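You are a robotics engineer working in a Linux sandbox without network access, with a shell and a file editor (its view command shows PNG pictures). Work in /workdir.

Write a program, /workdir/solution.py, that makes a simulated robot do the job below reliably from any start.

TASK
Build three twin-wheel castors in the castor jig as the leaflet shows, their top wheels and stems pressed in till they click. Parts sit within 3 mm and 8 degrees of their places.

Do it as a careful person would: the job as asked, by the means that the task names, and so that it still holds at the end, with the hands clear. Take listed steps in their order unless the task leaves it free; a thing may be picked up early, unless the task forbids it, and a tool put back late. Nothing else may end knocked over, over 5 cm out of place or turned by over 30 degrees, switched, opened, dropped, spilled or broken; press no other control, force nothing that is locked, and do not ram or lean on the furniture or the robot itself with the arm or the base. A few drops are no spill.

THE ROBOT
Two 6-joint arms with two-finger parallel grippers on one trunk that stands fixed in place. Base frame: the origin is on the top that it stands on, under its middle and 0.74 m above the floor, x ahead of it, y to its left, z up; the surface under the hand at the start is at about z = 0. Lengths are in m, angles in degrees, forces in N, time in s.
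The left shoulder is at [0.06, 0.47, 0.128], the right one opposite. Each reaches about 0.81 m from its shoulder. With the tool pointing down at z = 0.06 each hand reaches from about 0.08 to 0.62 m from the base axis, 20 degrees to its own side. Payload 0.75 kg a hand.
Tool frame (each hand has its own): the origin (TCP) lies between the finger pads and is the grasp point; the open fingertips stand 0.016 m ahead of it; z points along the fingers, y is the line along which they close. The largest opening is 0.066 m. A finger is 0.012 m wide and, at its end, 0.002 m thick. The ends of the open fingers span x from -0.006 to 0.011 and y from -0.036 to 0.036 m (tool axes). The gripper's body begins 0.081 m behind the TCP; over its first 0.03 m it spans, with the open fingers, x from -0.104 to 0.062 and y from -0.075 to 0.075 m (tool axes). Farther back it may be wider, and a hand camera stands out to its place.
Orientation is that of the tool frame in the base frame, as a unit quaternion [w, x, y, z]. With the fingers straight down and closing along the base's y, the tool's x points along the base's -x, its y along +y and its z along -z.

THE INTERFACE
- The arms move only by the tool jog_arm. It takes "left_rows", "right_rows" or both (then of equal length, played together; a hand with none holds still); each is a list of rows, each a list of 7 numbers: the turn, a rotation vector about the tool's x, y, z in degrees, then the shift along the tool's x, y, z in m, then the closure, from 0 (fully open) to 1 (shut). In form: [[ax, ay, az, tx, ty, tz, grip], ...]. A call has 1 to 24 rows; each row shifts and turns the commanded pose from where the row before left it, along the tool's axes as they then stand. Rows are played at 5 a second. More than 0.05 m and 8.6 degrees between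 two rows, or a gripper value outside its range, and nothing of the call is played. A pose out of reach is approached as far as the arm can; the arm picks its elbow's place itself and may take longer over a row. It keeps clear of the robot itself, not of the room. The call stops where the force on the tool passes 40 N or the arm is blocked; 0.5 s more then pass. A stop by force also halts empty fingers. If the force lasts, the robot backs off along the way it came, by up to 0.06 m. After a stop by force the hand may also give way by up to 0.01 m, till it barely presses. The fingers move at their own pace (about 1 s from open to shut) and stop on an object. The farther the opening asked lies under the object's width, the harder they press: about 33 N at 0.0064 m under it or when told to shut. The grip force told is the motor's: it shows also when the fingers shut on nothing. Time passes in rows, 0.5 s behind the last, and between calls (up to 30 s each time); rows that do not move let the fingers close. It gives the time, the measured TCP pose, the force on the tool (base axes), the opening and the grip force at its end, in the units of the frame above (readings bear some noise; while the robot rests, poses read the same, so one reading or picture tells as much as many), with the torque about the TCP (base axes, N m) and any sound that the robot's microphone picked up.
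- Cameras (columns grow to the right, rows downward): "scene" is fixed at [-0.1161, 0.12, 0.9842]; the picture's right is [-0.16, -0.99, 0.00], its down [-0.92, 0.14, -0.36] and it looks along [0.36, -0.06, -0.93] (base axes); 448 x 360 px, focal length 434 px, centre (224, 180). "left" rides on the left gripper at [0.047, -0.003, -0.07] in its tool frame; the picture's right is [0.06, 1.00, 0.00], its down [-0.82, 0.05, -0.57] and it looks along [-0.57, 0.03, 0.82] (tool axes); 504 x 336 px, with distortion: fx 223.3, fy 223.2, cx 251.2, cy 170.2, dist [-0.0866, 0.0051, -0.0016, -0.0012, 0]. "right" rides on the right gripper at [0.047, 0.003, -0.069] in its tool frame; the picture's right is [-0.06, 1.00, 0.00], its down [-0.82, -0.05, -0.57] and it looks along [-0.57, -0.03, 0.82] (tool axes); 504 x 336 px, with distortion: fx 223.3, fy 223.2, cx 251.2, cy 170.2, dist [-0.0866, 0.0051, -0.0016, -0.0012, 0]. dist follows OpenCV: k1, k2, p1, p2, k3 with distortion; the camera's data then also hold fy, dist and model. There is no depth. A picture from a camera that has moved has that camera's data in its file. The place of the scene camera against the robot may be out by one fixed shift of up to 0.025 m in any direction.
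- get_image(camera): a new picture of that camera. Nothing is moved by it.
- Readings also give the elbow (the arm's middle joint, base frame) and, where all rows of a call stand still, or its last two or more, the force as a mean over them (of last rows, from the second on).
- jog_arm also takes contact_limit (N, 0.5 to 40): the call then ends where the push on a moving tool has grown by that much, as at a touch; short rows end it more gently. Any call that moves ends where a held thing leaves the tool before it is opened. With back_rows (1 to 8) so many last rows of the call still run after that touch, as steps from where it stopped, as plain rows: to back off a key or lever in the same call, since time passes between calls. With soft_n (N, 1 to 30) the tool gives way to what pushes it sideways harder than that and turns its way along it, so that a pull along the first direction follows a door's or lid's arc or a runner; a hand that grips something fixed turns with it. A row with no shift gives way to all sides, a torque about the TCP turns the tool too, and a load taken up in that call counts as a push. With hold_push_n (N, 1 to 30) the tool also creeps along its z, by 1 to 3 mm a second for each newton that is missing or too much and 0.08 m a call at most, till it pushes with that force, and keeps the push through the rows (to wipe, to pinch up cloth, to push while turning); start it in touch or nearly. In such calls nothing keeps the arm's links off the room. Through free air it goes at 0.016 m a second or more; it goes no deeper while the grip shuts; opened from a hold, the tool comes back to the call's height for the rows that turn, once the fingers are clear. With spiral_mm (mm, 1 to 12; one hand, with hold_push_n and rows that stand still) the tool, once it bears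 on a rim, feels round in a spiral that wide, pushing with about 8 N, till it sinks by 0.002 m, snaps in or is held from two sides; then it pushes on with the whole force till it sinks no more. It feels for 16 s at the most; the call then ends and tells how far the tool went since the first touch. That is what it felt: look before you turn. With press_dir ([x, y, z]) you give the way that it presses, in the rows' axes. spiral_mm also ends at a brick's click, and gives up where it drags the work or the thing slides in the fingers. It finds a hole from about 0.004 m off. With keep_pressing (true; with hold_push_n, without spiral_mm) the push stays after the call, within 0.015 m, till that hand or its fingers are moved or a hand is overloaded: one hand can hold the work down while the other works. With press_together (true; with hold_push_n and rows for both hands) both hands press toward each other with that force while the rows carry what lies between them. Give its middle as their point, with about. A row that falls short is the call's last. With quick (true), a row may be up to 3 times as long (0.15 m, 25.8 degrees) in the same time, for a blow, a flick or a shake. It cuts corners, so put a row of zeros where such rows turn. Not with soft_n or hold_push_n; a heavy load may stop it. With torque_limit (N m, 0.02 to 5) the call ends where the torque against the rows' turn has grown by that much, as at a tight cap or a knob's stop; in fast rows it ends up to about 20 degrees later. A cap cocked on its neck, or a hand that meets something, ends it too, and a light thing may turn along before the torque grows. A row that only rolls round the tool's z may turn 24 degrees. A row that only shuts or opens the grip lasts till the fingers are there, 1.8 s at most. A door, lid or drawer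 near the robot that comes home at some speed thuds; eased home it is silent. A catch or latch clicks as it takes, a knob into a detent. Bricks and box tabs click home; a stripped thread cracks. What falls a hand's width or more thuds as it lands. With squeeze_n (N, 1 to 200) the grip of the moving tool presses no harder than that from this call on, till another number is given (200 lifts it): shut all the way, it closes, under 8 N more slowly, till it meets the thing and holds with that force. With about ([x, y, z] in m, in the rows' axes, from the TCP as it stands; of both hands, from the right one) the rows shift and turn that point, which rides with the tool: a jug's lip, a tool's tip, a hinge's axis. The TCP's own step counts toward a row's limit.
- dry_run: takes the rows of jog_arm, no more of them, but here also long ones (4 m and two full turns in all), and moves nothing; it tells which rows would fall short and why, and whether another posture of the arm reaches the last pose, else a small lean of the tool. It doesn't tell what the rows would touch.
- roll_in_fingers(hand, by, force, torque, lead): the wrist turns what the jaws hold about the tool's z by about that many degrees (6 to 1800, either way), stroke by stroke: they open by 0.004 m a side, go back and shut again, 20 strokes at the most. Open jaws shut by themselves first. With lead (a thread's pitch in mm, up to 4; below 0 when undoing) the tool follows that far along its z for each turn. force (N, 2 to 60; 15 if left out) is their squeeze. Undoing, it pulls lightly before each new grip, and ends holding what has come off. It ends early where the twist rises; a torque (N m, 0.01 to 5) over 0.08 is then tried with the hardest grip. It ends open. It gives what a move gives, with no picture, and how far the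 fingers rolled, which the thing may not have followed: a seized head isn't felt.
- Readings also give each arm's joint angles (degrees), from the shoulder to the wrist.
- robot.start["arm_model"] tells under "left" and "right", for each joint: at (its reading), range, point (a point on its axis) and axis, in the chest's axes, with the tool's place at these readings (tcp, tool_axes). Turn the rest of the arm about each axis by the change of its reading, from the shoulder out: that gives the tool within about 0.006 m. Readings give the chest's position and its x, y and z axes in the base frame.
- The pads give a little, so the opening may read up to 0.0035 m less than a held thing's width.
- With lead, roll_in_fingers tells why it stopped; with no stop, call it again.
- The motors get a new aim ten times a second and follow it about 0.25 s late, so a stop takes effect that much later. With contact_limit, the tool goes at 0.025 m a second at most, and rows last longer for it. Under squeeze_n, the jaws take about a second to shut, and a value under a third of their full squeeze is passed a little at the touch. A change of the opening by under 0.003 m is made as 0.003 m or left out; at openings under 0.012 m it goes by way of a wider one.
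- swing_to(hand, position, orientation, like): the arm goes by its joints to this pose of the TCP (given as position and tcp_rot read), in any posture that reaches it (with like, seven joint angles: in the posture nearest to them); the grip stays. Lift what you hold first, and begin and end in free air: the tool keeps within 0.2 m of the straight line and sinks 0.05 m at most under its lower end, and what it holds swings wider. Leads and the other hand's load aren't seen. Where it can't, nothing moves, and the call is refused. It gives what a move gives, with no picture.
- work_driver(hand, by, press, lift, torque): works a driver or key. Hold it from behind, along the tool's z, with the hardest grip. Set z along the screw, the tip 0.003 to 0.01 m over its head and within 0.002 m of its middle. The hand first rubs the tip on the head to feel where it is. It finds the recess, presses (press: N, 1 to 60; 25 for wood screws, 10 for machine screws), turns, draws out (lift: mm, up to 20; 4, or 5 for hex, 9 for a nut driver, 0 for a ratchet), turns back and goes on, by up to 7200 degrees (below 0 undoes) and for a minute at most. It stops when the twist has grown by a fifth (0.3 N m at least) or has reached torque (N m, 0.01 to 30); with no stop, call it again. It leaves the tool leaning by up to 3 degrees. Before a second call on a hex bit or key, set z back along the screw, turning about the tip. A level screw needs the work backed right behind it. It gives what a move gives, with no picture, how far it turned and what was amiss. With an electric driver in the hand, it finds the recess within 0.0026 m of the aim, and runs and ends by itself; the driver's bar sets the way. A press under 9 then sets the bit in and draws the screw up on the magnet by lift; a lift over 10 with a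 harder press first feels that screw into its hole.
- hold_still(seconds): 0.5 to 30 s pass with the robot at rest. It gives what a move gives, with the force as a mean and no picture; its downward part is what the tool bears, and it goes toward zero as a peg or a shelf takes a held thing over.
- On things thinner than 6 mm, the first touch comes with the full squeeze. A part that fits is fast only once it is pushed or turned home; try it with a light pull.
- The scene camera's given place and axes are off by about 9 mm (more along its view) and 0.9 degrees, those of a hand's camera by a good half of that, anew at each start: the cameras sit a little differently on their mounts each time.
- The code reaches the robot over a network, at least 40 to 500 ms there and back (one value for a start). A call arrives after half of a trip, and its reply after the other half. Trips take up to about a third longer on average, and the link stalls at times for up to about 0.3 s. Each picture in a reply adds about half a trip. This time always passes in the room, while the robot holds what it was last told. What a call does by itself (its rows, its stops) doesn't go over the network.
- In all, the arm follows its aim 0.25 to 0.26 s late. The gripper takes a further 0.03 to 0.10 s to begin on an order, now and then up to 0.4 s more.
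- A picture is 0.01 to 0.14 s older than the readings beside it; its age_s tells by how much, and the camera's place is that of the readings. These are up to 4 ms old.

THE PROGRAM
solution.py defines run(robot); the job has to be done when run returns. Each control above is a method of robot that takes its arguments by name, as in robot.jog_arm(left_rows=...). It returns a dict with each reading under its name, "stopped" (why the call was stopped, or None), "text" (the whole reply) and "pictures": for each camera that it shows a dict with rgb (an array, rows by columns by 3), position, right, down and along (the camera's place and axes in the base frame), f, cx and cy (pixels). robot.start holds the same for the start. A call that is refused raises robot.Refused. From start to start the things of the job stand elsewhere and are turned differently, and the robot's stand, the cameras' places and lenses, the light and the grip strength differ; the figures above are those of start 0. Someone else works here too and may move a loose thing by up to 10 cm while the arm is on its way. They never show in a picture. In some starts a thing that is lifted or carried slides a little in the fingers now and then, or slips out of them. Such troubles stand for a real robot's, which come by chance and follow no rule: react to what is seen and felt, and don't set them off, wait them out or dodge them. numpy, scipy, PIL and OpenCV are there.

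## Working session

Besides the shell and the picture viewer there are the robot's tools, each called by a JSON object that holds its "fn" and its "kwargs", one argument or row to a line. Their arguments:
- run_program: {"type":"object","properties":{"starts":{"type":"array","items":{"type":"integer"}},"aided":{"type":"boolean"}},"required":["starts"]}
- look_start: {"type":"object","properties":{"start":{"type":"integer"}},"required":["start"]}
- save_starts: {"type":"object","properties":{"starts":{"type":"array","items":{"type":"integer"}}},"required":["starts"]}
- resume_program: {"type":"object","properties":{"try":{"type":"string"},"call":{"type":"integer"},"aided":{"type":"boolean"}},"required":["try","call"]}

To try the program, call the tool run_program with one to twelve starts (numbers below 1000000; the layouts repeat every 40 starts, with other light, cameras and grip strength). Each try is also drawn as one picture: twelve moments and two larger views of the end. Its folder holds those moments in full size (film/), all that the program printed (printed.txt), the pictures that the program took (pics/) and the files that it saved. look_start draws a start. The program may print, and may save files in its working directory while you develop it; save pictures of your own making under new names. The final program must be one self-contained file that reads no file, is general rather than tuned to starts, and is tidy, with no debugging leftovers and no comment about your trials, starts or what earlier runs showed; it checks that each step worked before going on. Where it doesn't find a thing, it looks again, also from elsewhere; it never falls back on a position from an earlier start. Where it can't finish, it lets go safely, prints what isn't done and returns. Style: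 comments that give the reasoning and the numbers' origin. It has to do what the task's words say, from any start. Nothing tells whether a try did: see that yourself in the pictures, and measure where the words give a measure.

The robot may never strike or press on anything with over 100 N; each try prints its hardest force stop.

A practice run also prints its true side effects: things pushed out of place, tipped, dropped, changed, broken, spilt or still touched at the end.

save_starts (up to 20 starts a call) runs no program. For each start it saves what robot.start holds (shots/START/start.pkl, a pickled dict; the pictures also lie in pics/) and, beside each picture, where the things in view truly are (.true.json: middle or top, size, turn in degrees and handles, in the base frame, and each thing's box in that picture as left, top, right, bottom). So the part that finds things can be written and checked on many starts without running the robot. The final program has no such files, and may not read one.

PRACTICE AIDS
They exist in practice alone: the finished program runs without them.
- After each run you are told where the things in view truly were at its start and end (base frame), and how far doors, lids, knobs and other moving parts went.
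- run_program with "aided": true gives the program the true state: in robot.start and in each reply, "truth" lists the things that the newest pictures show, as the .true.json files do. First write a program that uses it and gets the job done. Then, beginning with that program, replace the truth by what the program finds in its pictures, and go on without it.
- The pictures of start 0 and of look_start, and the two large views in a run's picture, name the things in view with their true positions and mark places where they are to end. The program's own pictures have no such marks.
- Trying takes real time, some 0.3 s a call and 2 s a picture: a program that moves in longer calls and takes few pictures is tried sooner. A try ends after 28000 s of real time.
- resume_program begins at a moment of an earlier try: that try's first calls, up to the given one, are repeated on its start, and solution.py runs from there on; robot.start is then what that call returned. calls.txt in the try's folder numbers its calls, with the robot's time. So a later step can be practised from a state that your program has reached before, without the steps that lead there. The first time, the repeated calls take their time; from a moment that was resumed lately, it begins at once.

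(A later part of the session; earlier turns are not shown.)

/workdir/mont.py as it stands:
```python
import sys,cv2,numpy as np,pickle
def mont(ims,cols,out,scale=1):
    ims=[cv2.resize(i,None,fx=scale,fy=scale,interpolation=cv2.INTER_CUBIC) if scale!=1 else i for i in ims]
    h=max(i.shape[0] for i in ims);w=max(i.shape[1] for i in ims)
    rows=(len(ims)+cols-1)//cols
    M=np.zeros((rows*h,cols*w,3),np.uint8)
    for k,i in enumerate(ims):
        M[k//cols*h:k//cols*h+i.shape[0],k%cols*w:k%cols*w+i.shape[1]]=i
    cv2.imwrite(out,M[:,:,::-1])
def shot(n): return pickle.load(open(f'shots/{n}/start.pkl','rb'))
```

View /workdir/v/a.png

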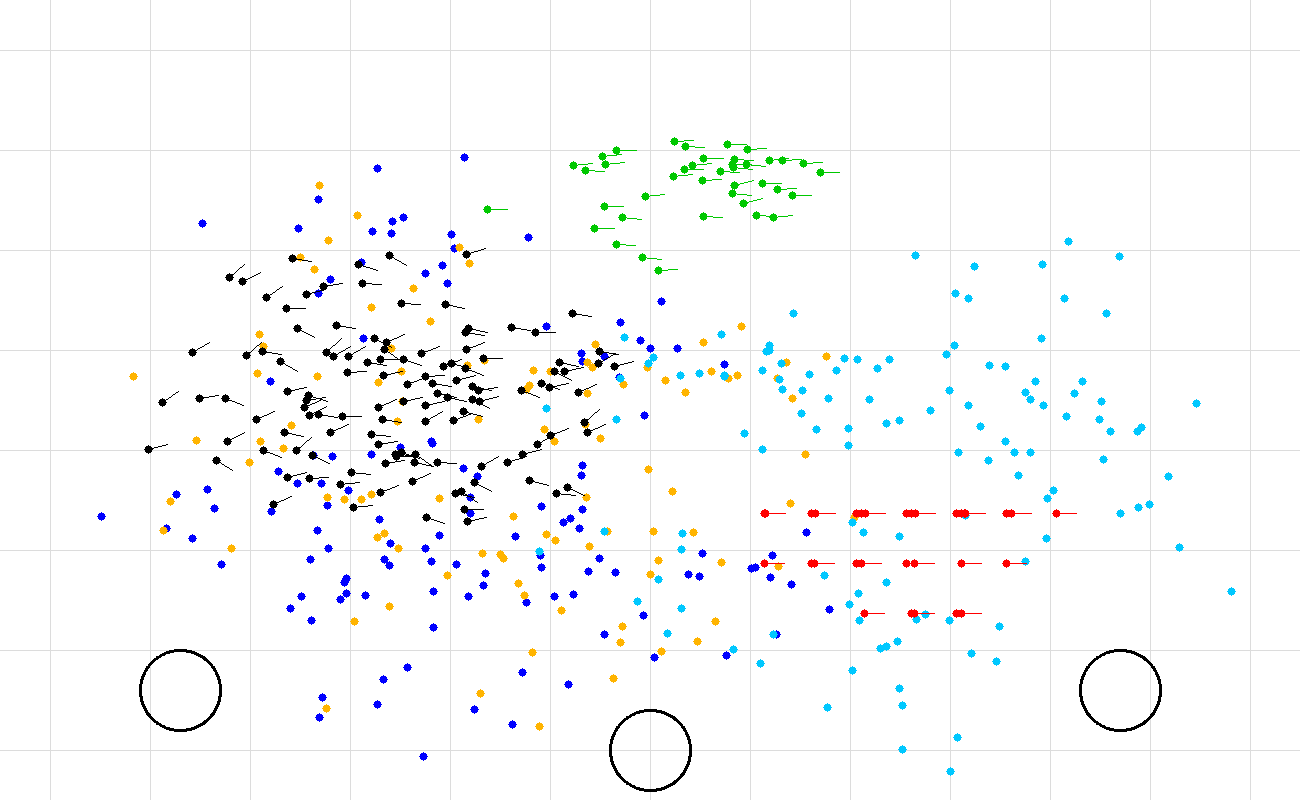

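```bash
cd /workdir && cat > dev0.py <<'E'
import numpy as np, pickle, cv2
from scipy.spatial.transform import Rotation as Rot
np.set_printoptions(precision=4,suppress=True,linewidth=160)
DOWN=np.diag([-1.,1,-1])
def q2R(q): return Rot.from_quat([q[1],q[2],q[3],q[0]]).as_matrix()
def R2q(R):
    q=Rot.from_matrix(R).as_quat(); return [q[3],q[0],q[1],q[2]]
def rz(a): return Rot.from_euler('z',a,degrees=True).as_matrix()
def ry(a): return Rot.from_euler('y',a,degrees=True).as_matrix()
def rx(a): return Rot.from_euler('x',a,degrees=True).as_matrix()
LOG=[]
class Arm:
    def __init__(s,robot,side):
        s.r=robot;s.side=side;s.read(robot.start);s.cp=s.p.copy();s.cR=s.R.copy();s.g=0.
    def read(s,r):
        s.last=r
        s.p=np.array(r[s.side+'_position']);s.R=q2R(r[s.side+'_tcp_rot']);s.w=r[s.side+'_grip_width'];s.f=np.array(r[s.side+'_wrist_force']);s.q=np.array(r[s.side+'_joint angles'])
    def rows(s,p,R,step=.03,turn=8):
        rv=Rot.from_matrix(s.cR.T@R).as_rotvec()
        n=int(max(1,np.ceil(np.linalg.norm(p-s.cp)/step),np.ceil(np.degrees(np.linalg.norm(rv))/turn)))
        d=(p-s.cp)/n;out=[];Rk=s.cR
        for k in range(n):
            out.append([*np.degrees(rv/n),*(Rk.T@d),s.g]);Rk=Rk@Rot.from_rotvec(rv/n).as_matrix()
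        return [[float(x) for x in r] for r in out]
    def go(s,p=None,R=None,step=.03,hold=0,**kw):
        p=s.cp if p is None else np.array(p,float);R=s.cR if R is None else R
        rows=s.rows(p,R,step)+[[0,0,0,0,0,0,s.g]]*hold
        for i in range(0,len(rows),24):
            r=s.r.jog_arm(**{s.side+'_rows':rows[i:i+24]},**kw);s.read(r)
            if r['stopped']: print('STOP',r['stopped'])
        s.cp=p.copy();s.cR=R.copy()
        print(s.side,'t',r['time_s'],'cmd',p,'err mm',(s.p-p)*1e3,'rot',np.degrees(Rot.from_matrix(s.R@R.T).as_rotvec()).round(2),'f',s.f,'w',s.w)
        return r
    def pic(s,tag,cam=None):
        r=s.r.get_image(camera=cam or s.side)
        LOG.append(dict(tag=tag,side=s.side,cam=cam or s.side,r=dict(r),last={k:v for k,v in s.last.items() if k!='pictures'}))
        return r
def save(): pickle.dump(LOG,open('log.pkl','wb'))
E
cat dev0.py > solution.py; cat >> solution.py <<'E'
def run(robot):
    import os,time; print(os.getcwd(), os.cpu_count())
    L=Arm(robot,'left');R=Arm(robot,'right')
    print(robot.start.get('truth'))
    r=R.go([.25,-.3,.2],DOWN); print(r['text']); print(r.keys(), r['pictures'].keys())
    R.go();R.go();R.go()
    r=L.go([.33,.15,.24],ry(-30)@DOWN)
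    r=L.pic('leaf'); print(r['text'],r.keys())
    L.go([.44,.16,.22],ry(-30)@DOWN);L.pic('leaf')
    L.go([.44,-.04,.22],ry(-30)@DOWN);L.pic('leaf')
    L.go([.44,-.06,.12],ry(-30)@DOWN);L.pic('leaf')
    L.go([.44,.12,.12],ry(-30)@DOWN);L.pic('leaf')
    L.go([.30,.08,.15],DOWN);L.pic('jig')
    L.go([.32,.08,.07],DOWN);L.pic('jig')
    L.go([.30,.0,.07],DOWN);L.pic('jig')
    L.go([.26,.0,.05],DOWN);L.pic('jig')
    L.go([.30,.171,.07],DOWN)
    L.go([.349,.171,.05],DOWN);L.pic('yoke')
    L.go([.30,.171,.04],DOWN);L.pic('yoke')
    L.go([.217,.266,.08],DOWN)
    L.go([.217,.25,.04],DOWN);L.pic('bush')
    L.go([.217,.266,.08],DOWN)
    L.go([.245,.323,.08],DOWN)
    L.go([.245,.323,.05],DOWN);L.pic('axle')
    L.go([.245,.323,.15],DOWN)
    R.go([.25,-.261,.1],DOWN);R.pic('stem')
    R.go([.24,-.261,.06],DOWN);R.pic('stem')
    R.go([.24,-.261,.06],rz(60)@DOWN);R.pic('stem')
    R.go([.24,-.261,.06],rz(90)@DOWN);R.pic('stem')
    R.go([.351,-.219,.06],DOWN)
    R.go([.351,-.219,.045],DOWN);R.pic('snap')
    R.go([.351,-.219,.15],DOWN)
    for g in [.25,.5,.75,1]:
        R.g=g;R.go(hold=3);R.pic('grip')
    R.go([.27,-.08,.15],rz(90)@DOWN);R.pic('jig')
    R.g=0
    R.go([.27,-.06,.06],rz(90)@DOWN);R.pic('jig')
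    save()
E
```

```text
(no output)
```

{"fn": "run_program", "kwargs": {
  "starts": [0],
  "aided": true
}}

```text
start 0: the program ran to its end; ended at 55 s after 59 calls; force stops 1, the hardest at 46 N; side effects: none; picture: runs/004_start0/film.png
truly, at the start (base frame, m): axle wheel middle [0.135, 0.007, 0.021], turned -167.0 degrees; brass bush middle [0.218, -0.043, 0.008], turned 101.0 degrees; castor yoke middle [0.349, 0.171, 0.008], turned -78.0 degrees; axle wheel middle [0.373, 0.031, 0.021], turned -169.0 degrees; brass bush middle [0.14, 0.089, 0.008], turned 93.0 degrees; castor yoke middle [0.401, 0.266, 0.008], turned -125.0 degrees; axle wheel middle [0.245, 0.323, 0.021], turned 21.0 degrees; brass bush middle [0.217, 0.266, 0.008], turned 86.0 degrees; castor yoke middle [0.352, 0.425, 0.008], turned -111.0 degrees; snap wheel middle [0.374, -0.074, 0.008], turned 71.0 degrees; castor stem middle [0.237, -0.215, 0.021], turned -90.0 degrees; snap wheel middle [0.102, -0.23, 0.008], turned 166.0 degrees; castor stem middle [0.237, -0.261, 0.021], turned -90.0 degrees; snap wheel middle [0.351, -0.219, 0.008], turned -122.0 degrees; castor stem middle [0.237, -0.306, 0.021], turned -90.0 degrees; leaflet middle [0.586, 0.045, 0.133], turned -86.0 degrees
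truly, at the end (base frame, m): axle wheel middle [0.135, 0.007, 0.021], turned -167.0 degrees; brass bush middle [0.218, -0.043, 0.008], turned 101.0 degrees; castor yoke middle [0.349, 0.171, 0.008], turned -78.0 degrees; axle wheel middle [0.373, 0.031, 0.021], turned -169.0 degrees; brass bush middle [0.14, 0.089, 0.008], turned 93.0 degrees; castor yoke middle [0.401, 0.266, 0.008], turned -125.0 degrees; axle wheel middle [0.245, 0.323, 0.021], turned 21.0 degrees; brass bush middle [0.216, 0.267, 0.008], turned 86.0 degrees; castor yoke middle [0.352, 0.425, 0.008], turned -111.0 degrees; snap wheel middle [0.374, -0.074, 0.008], turned 71.0 degrees; castor stem middle [0.237, -0.215, 0.021], turned -90.0 degrees; snap wheel middle [0.102, -0.23, 0.008], turned 166.0 degrees; castor stem middle [0.237, -0.261, 0.021], turned -90.0 degrees; castor stem middle [0.237, -0.306, 0.021], turned -90.0 degrees; leaflet middle [0.586, 0.045, 0.133], turned -86.0 degrees
ured one
left t 20.5 cmd [0.3   0.171 0.07 ] err mm [-41.4 -95.3 -17.4] rot [-3.9  -0.92 -3.32] f [-3.   4.2 -2.2] w 0.0654
left t 21.5 cmd [0.349 0.171 0.05 ] err mm [-51.9 -97.1 -13. ] rot [-2.98  0.11 -3.67] f [-10.8  11.8   8.4] w 0.066
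left t 22.7 cmd [0.3   0.171 0.04 ] err mm [-10.  -95.2  -1.4] rot [-5.28 -3.44 -2.41] f [14.6 -8.9 15.2] w 0.0657
left t 24.5 cmd [0.217 0.266 0.08 ] err mm [-34.1 -91.6 -25.6] rot [-2.87 -0.57 -3.32] f [ 4.1 -6.9 -1.2] w 0.066
left t 25.5 cmd [0.217 0.25  0.04 ] err mm [-35.2 -88.8 -20.5] rot [-3.1  -0.69 -3.21] f [-0.5  4.6  2. ] w 0.066
left t 26.7 cmd [0.217 0.266 0.08 ] err mm [-36.6 -91.3 -25.4] rot [-3.1  -0.69 -3.44] f [ 2.  -7.8 -2.2] w 0.066
left t 28.0 cmd [0.245 0.323 0.08 ] err mm [-33.9 -93.  -26.7] rot [-3.1  -0.57 -3.44] f [ 3.5 -7.5 -2. ] w 0.066
left t 28.8 cmd [0.245 0.323 0.05 ] err mm [-32.5 -95.1 -14.6] rot [-3.78 -1.03 -3.55] f [-3.8  4.  30.7] w 0.066
left t 30.4 cmd [0.245 0.323 0.15 ] err mm [-36.5 -84.6 -32.4] rot [-2.75  0.   -3.55] f [-0.7  0.  -5.9] w 0.066
right t 31.8 cmd [ 0.25  -0.261  0.1  ] err mm [1.6 0.4 2.9] rot [ 0.57 -0.23  0.11] f [1.4 0.1 3.4] w 0.066
right t 33.0 cmd [ 0.24  -0.261  0.06 ] err mm [1.9 1.1 3.1] rot [ 0.57 -0.34  0.  ] f [1.3 0.1 4.2] w 0.066
right t 35.4 cmd [ 0.24  -0.261  0.06 ] err mm [1.2 0.6 0. ] rot [ 0.06 -0.1  -0.67] f [-2.2 -1.5  0.7] w 0.066
right t 37.0 cmd [ 0.24  -0.261  0.06 ] err mm [ 1.6  0.2 -0.1] rot [-0.16 -0.16 -0.65] f [-1.1 -1.3  1.8] w 0.066
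right t 40.1 cmd [ 0.351 -0.219  0.06 ] err mm [-2.4  1.1 -1.3] rot [-0.23  0.11  0.8 ] f [-6.  -5.4 -0.2] w 0.066
right t 40.9 cmd [ 0.351 -0.219  0.045] err mm [0.5 3.4 2.2] rot [ 0.23 -0.46  0.57] f [0.7 1.2 3.8] w 0.066
right t 42.6 cmd [ 0.351 -0.219  0.15 ] err mm [-1.5  0.6 -9.3] rot [-0.8   0.92  0.34] f [ 0.5  0.2 -4.4] w 0.066
right t 44.3 cmd [ 0.351 -0.219  0.15 ] err mm [-1.4  0.8 -7.3] rot [-0.69  0.8   0.46] f [-0.7 -0.6 -3.1] w 0.0501
right t 46.0 cmd [ 0.351 -0.219  0.15 ] err mm [-1.6  1.2 -5.6] rot [-0.69  0.92  0.46] f [-2.4 -2.7 -3.1] w 0.033
right t 48.0 cmd [ 0.351 -0.219  0.15 ] err mm [-0.8  1.4 -5.4] rot [-0.69  0.69  0.11] f [ 1.5  1.8 -2.6] w 0.0171
right t 50.2 cmd [ 0.351 -0.219  0.15 ] err mm [-0.9  1.6 -5.1] rot [-0.57  0.69  0.11] f [ 2.   2.9 -1.4] w 0.0
right t 53.4 cmd [ 0.27 -0.08  0.15] err mm [ 1.7 -2.4 -2.7] rot [-0.4  -0.08 -0.89] f [-5.  -8.8 -1.8] w 0.0
right t 55.0 cmd [ 0.27 -0.06  0.06] err mm [4.7 1.3 2.6] rot [ 0.16 -0.32  0.16] f [0.6 0.5 2.8] w 0.066
```

```bash
cd /workdir && ls runs/004_start0 runs/004_start0/pics | head -30; head -c 9000 runs/004_start0/printed.txt | cut -c1-600; head -20 runs/004_start0/calls.txt | cut -c1-200
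```

```text
runs/004_start0:
calls.txt
film
film.png
log.pkl
pics
printed.txt
solution.py

runs/004_start0/pics:
000_left.json
000_left.png
000_right.json
000_right.png
000_scene.json
000_scene.png
007_left.json
007_left.png
009_left.json
009_left.png
011_left.json
011_left.png
014_left.json
014_left.png
016_left.json
016_left.png
018_left.json
018_left.png
021_left.json
021_left.png
/workdir/runs/004_start0 2
[{'name': 'axle wheel', 'centre': [0.135, 0.007, 0.021], 'size': [0.05, 0.05, 0.042], 'yaw': -167.0, 'tilt': 0, 'foot_top_z': [0.0, 0.042]}, {'name': 'brass bush', 'centre': [0.218, -0.043, 0.008], 'size': [0.014, 0.014, 0.017], 'yaw': 101.0, 'tilt': 0, 'foot_top_z': [0.0, 0.017]}, {'name': 'castor yoke', 'centre': [0.349, 0.171, 0.008], 'size': [0.056, 0.016, 0.05], 'yaw': -78.0, 'tilt': 90, 'foot_top_z': [0.0, 0.016]}, {'name': 'axle wheel', 'centre': [0.373, 0.031, 0.021], 'size': [0.05, 0.05, 0.042], 'yaw': -169.0, 'tilt': 0, 'foot_top_z': [0.0, 0.042]}, {'name': 'brass bush', 'centre': [0
right t 2.0 cmd [ 0.25 -0.3   0.2 ] err mm [ 1.9  1.8 -1.1] rot [ 0.   -0.11  0.  ] f [3.5 5.1 2.5] w 0.066
time_s: 2.0
left_position: [0.3125, 0.1654, 0.2575]
left_tcp_rot: [-0.007, 0.002, 1.0, 0.007]
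left_wrist_force: [2.0, -0.9, 0.7]
left_torque: [0.13, 0.02, 0.05]
left_grip_width: 0.066
left_grasp_force: 0.1
left_joint angles: [50.3, 8.3, 0.0, 73.8, 0.1, 99.0, 50.1]
left_elbow: [0.1249, 0.3909, 0.4159]
right_position: [0.2519, -0.2982, 0.1989]
right_tcp_rot: [0.001, 0.0, 1.0, 0.0]
right_wrist_force: [3.5, 5.1, 2.5]
right_torque: [-0.06, 0.01, -0.09]
right_grip_width: 0.066
right_grasp_force: 0.1
right_joint angles: [41.9, -18.9, 0.0, 115.1, 0.0, 83.8, 41.8]
right_elbow: [0.03, -0.497, 0.431]
right joints allow a turn about the tool's z of: [130.0, -210.0]
chest position: [-0.0001, -0.0, 0.1282]
chest axes: [[1.0, 0.0, 0.0], [0.0, 1.0, 0.0], [0.0, 0.0, 1.0]]
dict_keys(['stopped', 'text', 'time_s', 'left_position', 'left_tcp_rot', 'left_wrist_force', 'left_torque', 'left_grip_width', 'left_grasp_force', 'left_joint angles', 'left_elbow', 'right_position', 'right_tcp_rot', 'right_wrist_force', 'right_torque', 'right_grip_width', 'right_grasp_force', 'right_joint angles', 'right_elbow', "right joints allow a turn about the tool's z of", 'chest position', 'chest axes', 'truth', 'pictures']) dict_keys([])
right t 2.8 cmd [ 0.25 -0.3   0.2 ] err mm [ 0.9  1.  -1.4] rot [0.11 0.   0.  ] f [4.  4.6 3.5] w 0.066
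right t 3.6 cmd [ 0.25 -0.3   0.2 ] err mm [ 0.9  0.9 -1.4] rot [0.11 0.   0.  ] f [2.9 5.6 2.3] w 0.066
right t 4.5 cmd [ 0.25 -0.3   0.2 ] err mm [ 0.8  0.8 -1.5] rot [0.11 0.   0.  ] f [4.  5.  2.5] w 0.066
left t 5.9 cmd [0.33 0.15 0.24] err mm [ 0.8 -0.6 -3.1] rot [0.55 0.57 0.15] f [ 6.2 -9.7  2.9] w 0.066
taken dict_keys(['stopped', 'text', 'taken', 'truth', 'pictures'])
left t 7.5 cmd [0.44 0.16 0.22] err mm [-4.9  1.7 -2.8] rot [0.44 0.34 0.12] f [-8.2  8.  -3.5] w 0.066
left t 9.5 cmd [ 0.44 -0.04  0.22] err mm [ 0.3 44.9 -1.1] rot [0.22 0.2  0.06] f [-4.6  8.9 -1.7] w 0.066
left t 11.1 cmd [ 0.44 -0.06  0.12] err mm [ 3.  44.8  0.9] rot [-0.31  0.09  0.27] f [ 4.7 -7.2  2.3] w 0.066
left t 13.1 cmd [0.44 0.12 0.12] err mm [-1.2 41.9 -7.7] rot [0.02 0.57 0.36] f [ 7.5 -9.  -0.1] w 0.066
left t 14.9 cmd [0.3  0.08 0.15] err mm [ 1.2 45.7 -5.9] rot [0.8  0.23 0.23] f [-2.6  4.  -3.6] w 0.066
left t 16.3 cmd [0.32 0.08 0.07] err mm [-1.4 40.1  4.9] rot [-0.46 -0.46 -0.11] f [ 0.6 -2.4  2.9] w 0.066
left t 17.7 cmd [0.3  0.   0.07] err mm [-1.6 47.2 -1.3] rot [ 0.23  0.   -0.23] f [-5.6 10.7 -0.9] w 0.066
left t 18.9 cmd [0.26 0.   0.05] err mm [ 0.7 44.1 -7.8] rot [ 0.8   0.23 -0.11] f [  6.2 -12.2  -3. ] w 0.066
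STOP stopped in row 4 (left hand): the force on the tool passed its limit at 46 N (the readings are from after the stop); the commanded pose is now the measured one
left t 20.5 cmd [0.3   0.171 0.07 ] err mm [-41.4 -95.3 -17.4] rot [-3.9  -0.92 -3.32] f [-3.   4.2 -2.2] w 0.0654
left t 21.5 cmd [0.349 0.171 0.05 ] err mm [-51.9 -97.1 -13. ] rot [-2.98  0.11 -3.67] f [-10.8  11.8   8.4] w 0.066
left t 22.7 cmd [0.3   0.171 0.04 ] err mm [-10.  -95.2  -1.4] rot [-5.28 -3.44 -2.41] f [14.6 -8.9 15.2] w 0.0657
left t 24.5 cmd [0.217 0.266 0.08 ] err mm [-34.1 -91.6 -25.6] rot [-2.87 -0.57 -3.32] f [ 4.1 -6.9 -1.2] w 0.066
left t 25.5 cmd [0.217 0.25  0.04 ] err mm [-35.2 -88.8 -20.5] rot [-3.1  -0.69 -3.21] f [-0.5  4.6  2. ] w 0.066
left t 26.7 cmd [0.217 0.266 0.08 ] err mm [-36.6 -91.3 -25.4] rot [-3.1  -0.69 -3.44] f [ 2.  -7.8 -2.2] w 0.066
left t 28.0 cmd [0.245 0.323 0.08 ] err mm [-33.9 -93.  -26.7] rot [-3.1  -0.57 -3.44] f [ 3.5 -7.5 -2. ] w 0.066
left t 28.8 cmd [0.245 0.323 0.05 ] err mm [-32.5 -95.1 -14.6] rot [-3.78 -1.03 -3.55] f [-3.8  4.  30.7] w 0.066
left t 30.4 cmd [0.245 0.323 0.15 ] err mm [-36.5 -84.6 -32.4] rot [-2.75  0.   -3.55] f [-0.7  0.  -5.9] w 0.066
right t 31.8 cmd [ 0.25  -0.261  0.1  ] err mm [1.6 0.4 2.9] rot [ 0.57 -0.23  0.11] f [1.4 0.1 3.4] w 0.066
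right t 33.0 cmd [ 0.24  -0.261  0.06 ] err mm [1.9 1.1 3.1] rot [ 0.57 -0.34  0.  ] f [1.3 0.1 4.2] w 0.066
right t 35.4 cmd [ 0.24  -0.261  0.06 ] err mm [1.2 0.6 0. ] rot [ 0.06 -0.1  -0.67] f [-2.2 -1.5  0.7] w 0.066
right t 37.0 cmd [ 0.24  -0.261  0.06 ] err mm [ 1.6  0.2 -0.1] rot [-0.16 -0.16 -0.65] f [-1.1 -1.3  1.8] w 0.066
right t 40.1 cmd [ 0.351 -0.219  0.06 ] err mm [-2.4  1.1 -1.3] rot [-0.23  0.11  0.8 ] f [-6.  -5.4 -0.2] w 0.066
right t 40.9 cmd [ 0.351 -0.219  0.045] err mm [0.5 3.4 2.2] rot [ 0.23 -0.46  0.57] f [0.7 1.2 3.8] w 0.066
right t 42.6 cmd [ 0.351 -0.219  0.15 ] err mm [-1.5  0.6 -9.3] rot [-0.8   0.92  0.34] f [ 0.5  0.2 -4.4] w 0.066
right t 44.3 cmd [ 0.351 -0.219  0.15 ] err mm [-1.4  0.8 -7.3] rot [-0.69  0.8   0.46] f [-0.7 -0.6 -3.1] w 0.0501
right t 46.0 cmd [ 0.351 -0.219  0.15 ] err mm [-1.6  1.2 -5.6] rot [-0.69  0.92  0.46] f [-2.4 -2.7 -3.1] w 0.033
right t 48.0 cmd [ 0.351 -0.219  0.15 ] err mm [-0.8  1.4 -5.4] rot [-0.69  0.69  0.11] f [ 1.5  1.8 -2.6] w 0.0171
right t 50.2 cmd [ 0.351 -0.219  0.15 ] err mm [-0.9  1.6 -5.1] rot [-0.57  0.69  0.11] f [ 2.   2.9 -1.4] w 0.0
right t 53.4 cmd [ 0.27 -0.08  0.15] err mm [ 1.7 -2.4 -2.7] rot [-0.4  -0.08 -0.89] f [-5.  -8.8 -1.8] w 0.0
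right t 55.0 cmd [ 0.27 -0.06  0.06] err mm [4.7 1.3 2.6] rot [ 0.16 -0.32  0.16] f [0.6 0.5 2.8] w 0.066
1 2.0 s jog_arm
2 2.8 s jog_arm
3 3.6 s jog_arm
4 4.5 s jog_arm
5 5.9 s jog_arm
6 6.0 s get_image
7 7.5 s jog_arm
8 7.6 s get_image
9 9.5 s jog_arm
10 9.6 s get_image
11 11.1 s jog_arm
12 11.2 s get_image
13 13.1 s jog_arm
14 13.2 s get_image
15 14.9 s jog_arm
16 15.0 s get_image
17 16.3 s jog_arm
18 16.4 s get_image
19 17.7 s jog_arm
20 17.8 s get_image
```

View /workdir/runs/004_start0/film.png

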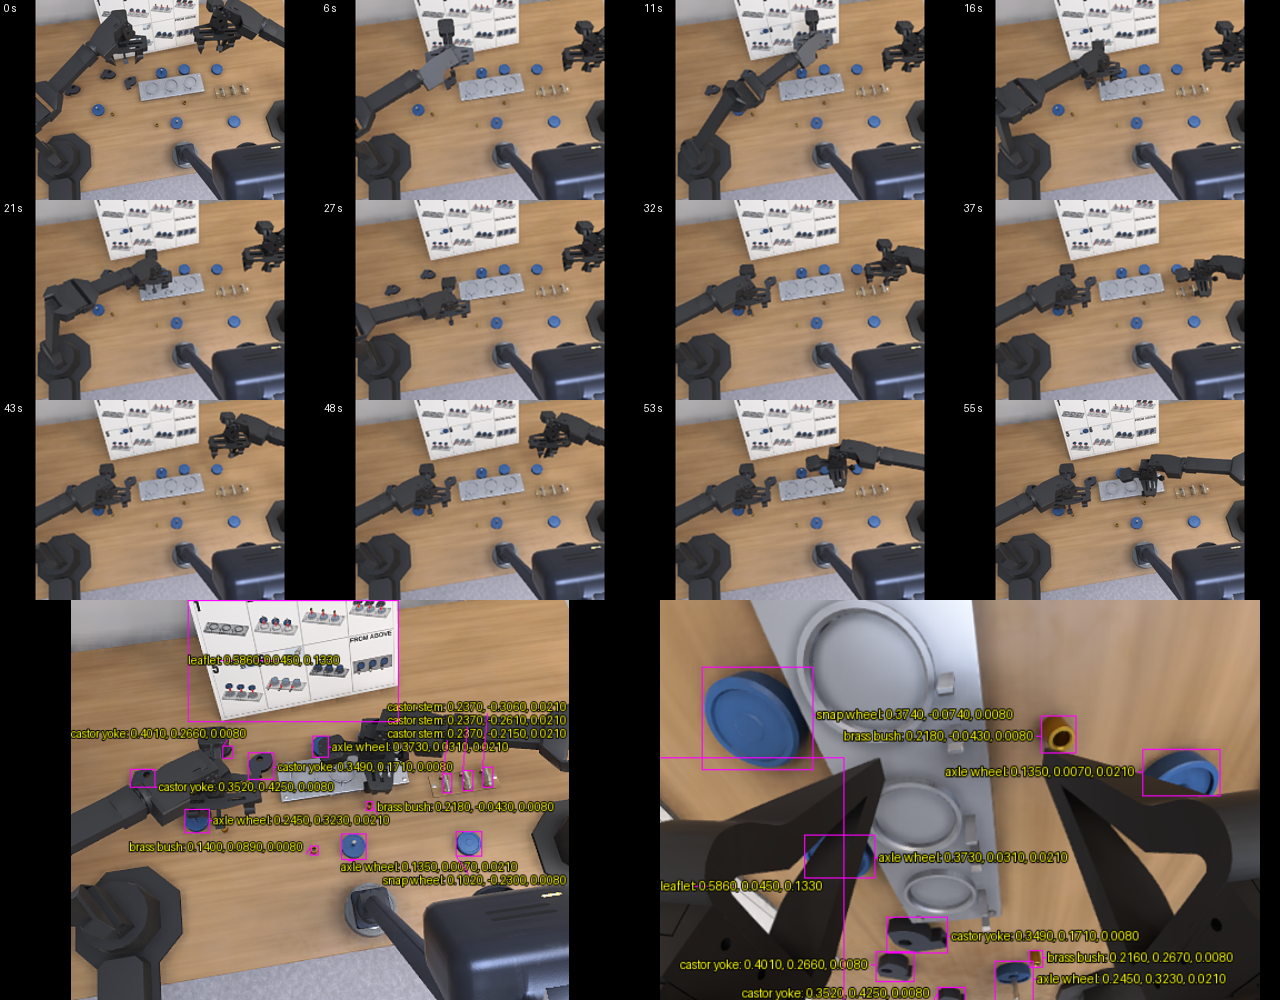

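```bash
cd /workdir && python3 -c "
from mont import *
L=pickle.load(open('runs/004_start0/log.pkl','rb'))
g=lambda t:[np.rot90(e['r']['pictures'][e['cam']]['rgb'],2).copy() for e in L if e['tag'] in t]
mont(g(['leaf'])[1:],2,'v/a.png',2)
mont(g(['jig']),3,'v/b.png',1.3)
mont(g(['stem']),2,'v/c.png',2)
mont(g(['yoke','bush','axle','snap','grip']),3,'v/d.png',1.3)
for e in L[:4]: print(e['last']['text'][-600:])
"
```

```text
rip_width: 0.066
left_grasp_force: 0.1
left_joint angles: [61.8, 1.3, 0.0, 91.7, -27.0, 74.5, 66.2]
left_elbow: [0.0909, 0.4119, 0.427]
right_position: [0.2508, -0.2993, 0.1984]
right_tcp_rot: [0.0, 0.0, 1.0, 0.001]
right_wrist_force: [3.8, 4.8, 2.8]
right_torque: [-0.16, 0.04, -0.08]
right_grip_width: 0.066
right_grasp_force: 0.2
right_joint angles: [41.8, -19.1, 0.0, 115.4, 0.1, 83.7, 41.7]
right_elbow: [0.029, -0.4981, 0.431]
left joints allow a turn about the tool's z of: [240.0, -100.0]
chest position: [-0.0001, -0.0, 0.1282]
chest axes: [[1.0, 0.0, 0.0], [0.0, 1.0, 0.0], [0.0, 0.0, 1.0]]
grip_width: 0.066
left_grasp_force: 0.1
left_joint angles: [48.3, 11.0, 0.0, 82.8, -23.9, 67.6, 53.8]
left_elbow: [0.1369, 0.384, 0.411]
right_position: [0.2507, -0.2994, 0.1983]
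right_tcp_rot: [0.0, 0.0, 1.0, 0.001]
right_wrist_force: [3.0, 4.9, 1.7]
right_torque: [-0.13, 0.08, -0.1]
right_grip_width: 0.066
right_grasp_force: 0.0
right_joint angles: [41.8, -19.2, 0.0, 115.4, 0.1, 83.7, 41.7]
right_elbow: [0.029, -0.4981, 0.431]
left joints allow a turn about the tool's z of: [220.0, -120.0]
chest position: [-0.0001, -0.0, 0.1282]
chest axes: [[1.0, 0.0, 0.0], [0.0, 1.0, 0.0], [0.0, 0.0, 1.0]]
 0.273]
left hand out of reach, approached as far as the arm can: row 6 (row 6: the arm is stretched; short by 0.016 m and 0.0 degrees)
right_position: [0.2506, -0.2995, 0.1983]
right_tcp_rot: [0.0, 0.0, 1.0, 0.001]
right_wrist_force: [3.4, 3.6, 2.0]
right_torque: [-0.14, 0.06, -0.11]
right_grip_width: 0.066
right_grasp_force: 0.1
right_joint angles: [41.8, -19.2, 0.0, 115.5, 0.1, 83.7, 41.7]
right_elbow: [0.0279, -0.498, 0.431]
left joints allow a turn about the tool's z of: [220.0, -120.0]
chest position: [-0.0001, -0.0, 0.1282]
chest axes: [[1.0, 0.0, 0.0], [0.0, 1.0, 0.0], [0.0, 0.0, 1.0]]
ip_width: 0.066
left_grasp_force: 0.0
left_joint angles: [59.7, 47.6, 0.0, 40.9, -26.2, 76.6, 62.7]
left_elbow: [0.1922, 0.244, 0.2859]
right_position: [0.2507, -0.2992, 0.1982]
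right_tcp_rot: [0.0, 0.0, 1.0, 0.001]
right_wrist_force: [2.3, 4.2, 2.0]
right_torque: [-0.12, 0.05, -0.09]
right_grip_width: 0.066
right_grasp_force: 0.1
right_joint angles: [41.8, -19.2, 0.0, 115.5, 0.1, 83.7, 41.7]
right_elbow: [0.0279, -0.498, 0.431]
left joints allow a turn about the tool's z of: [230.0, -110.0]
chest position: [-0.0001, -0.0, 0.1282]
chest axes: [[1.0, 0.0, 0.0], [0.0, 1.0, 0.0], [0.0, 0.0, 1.0]]
```

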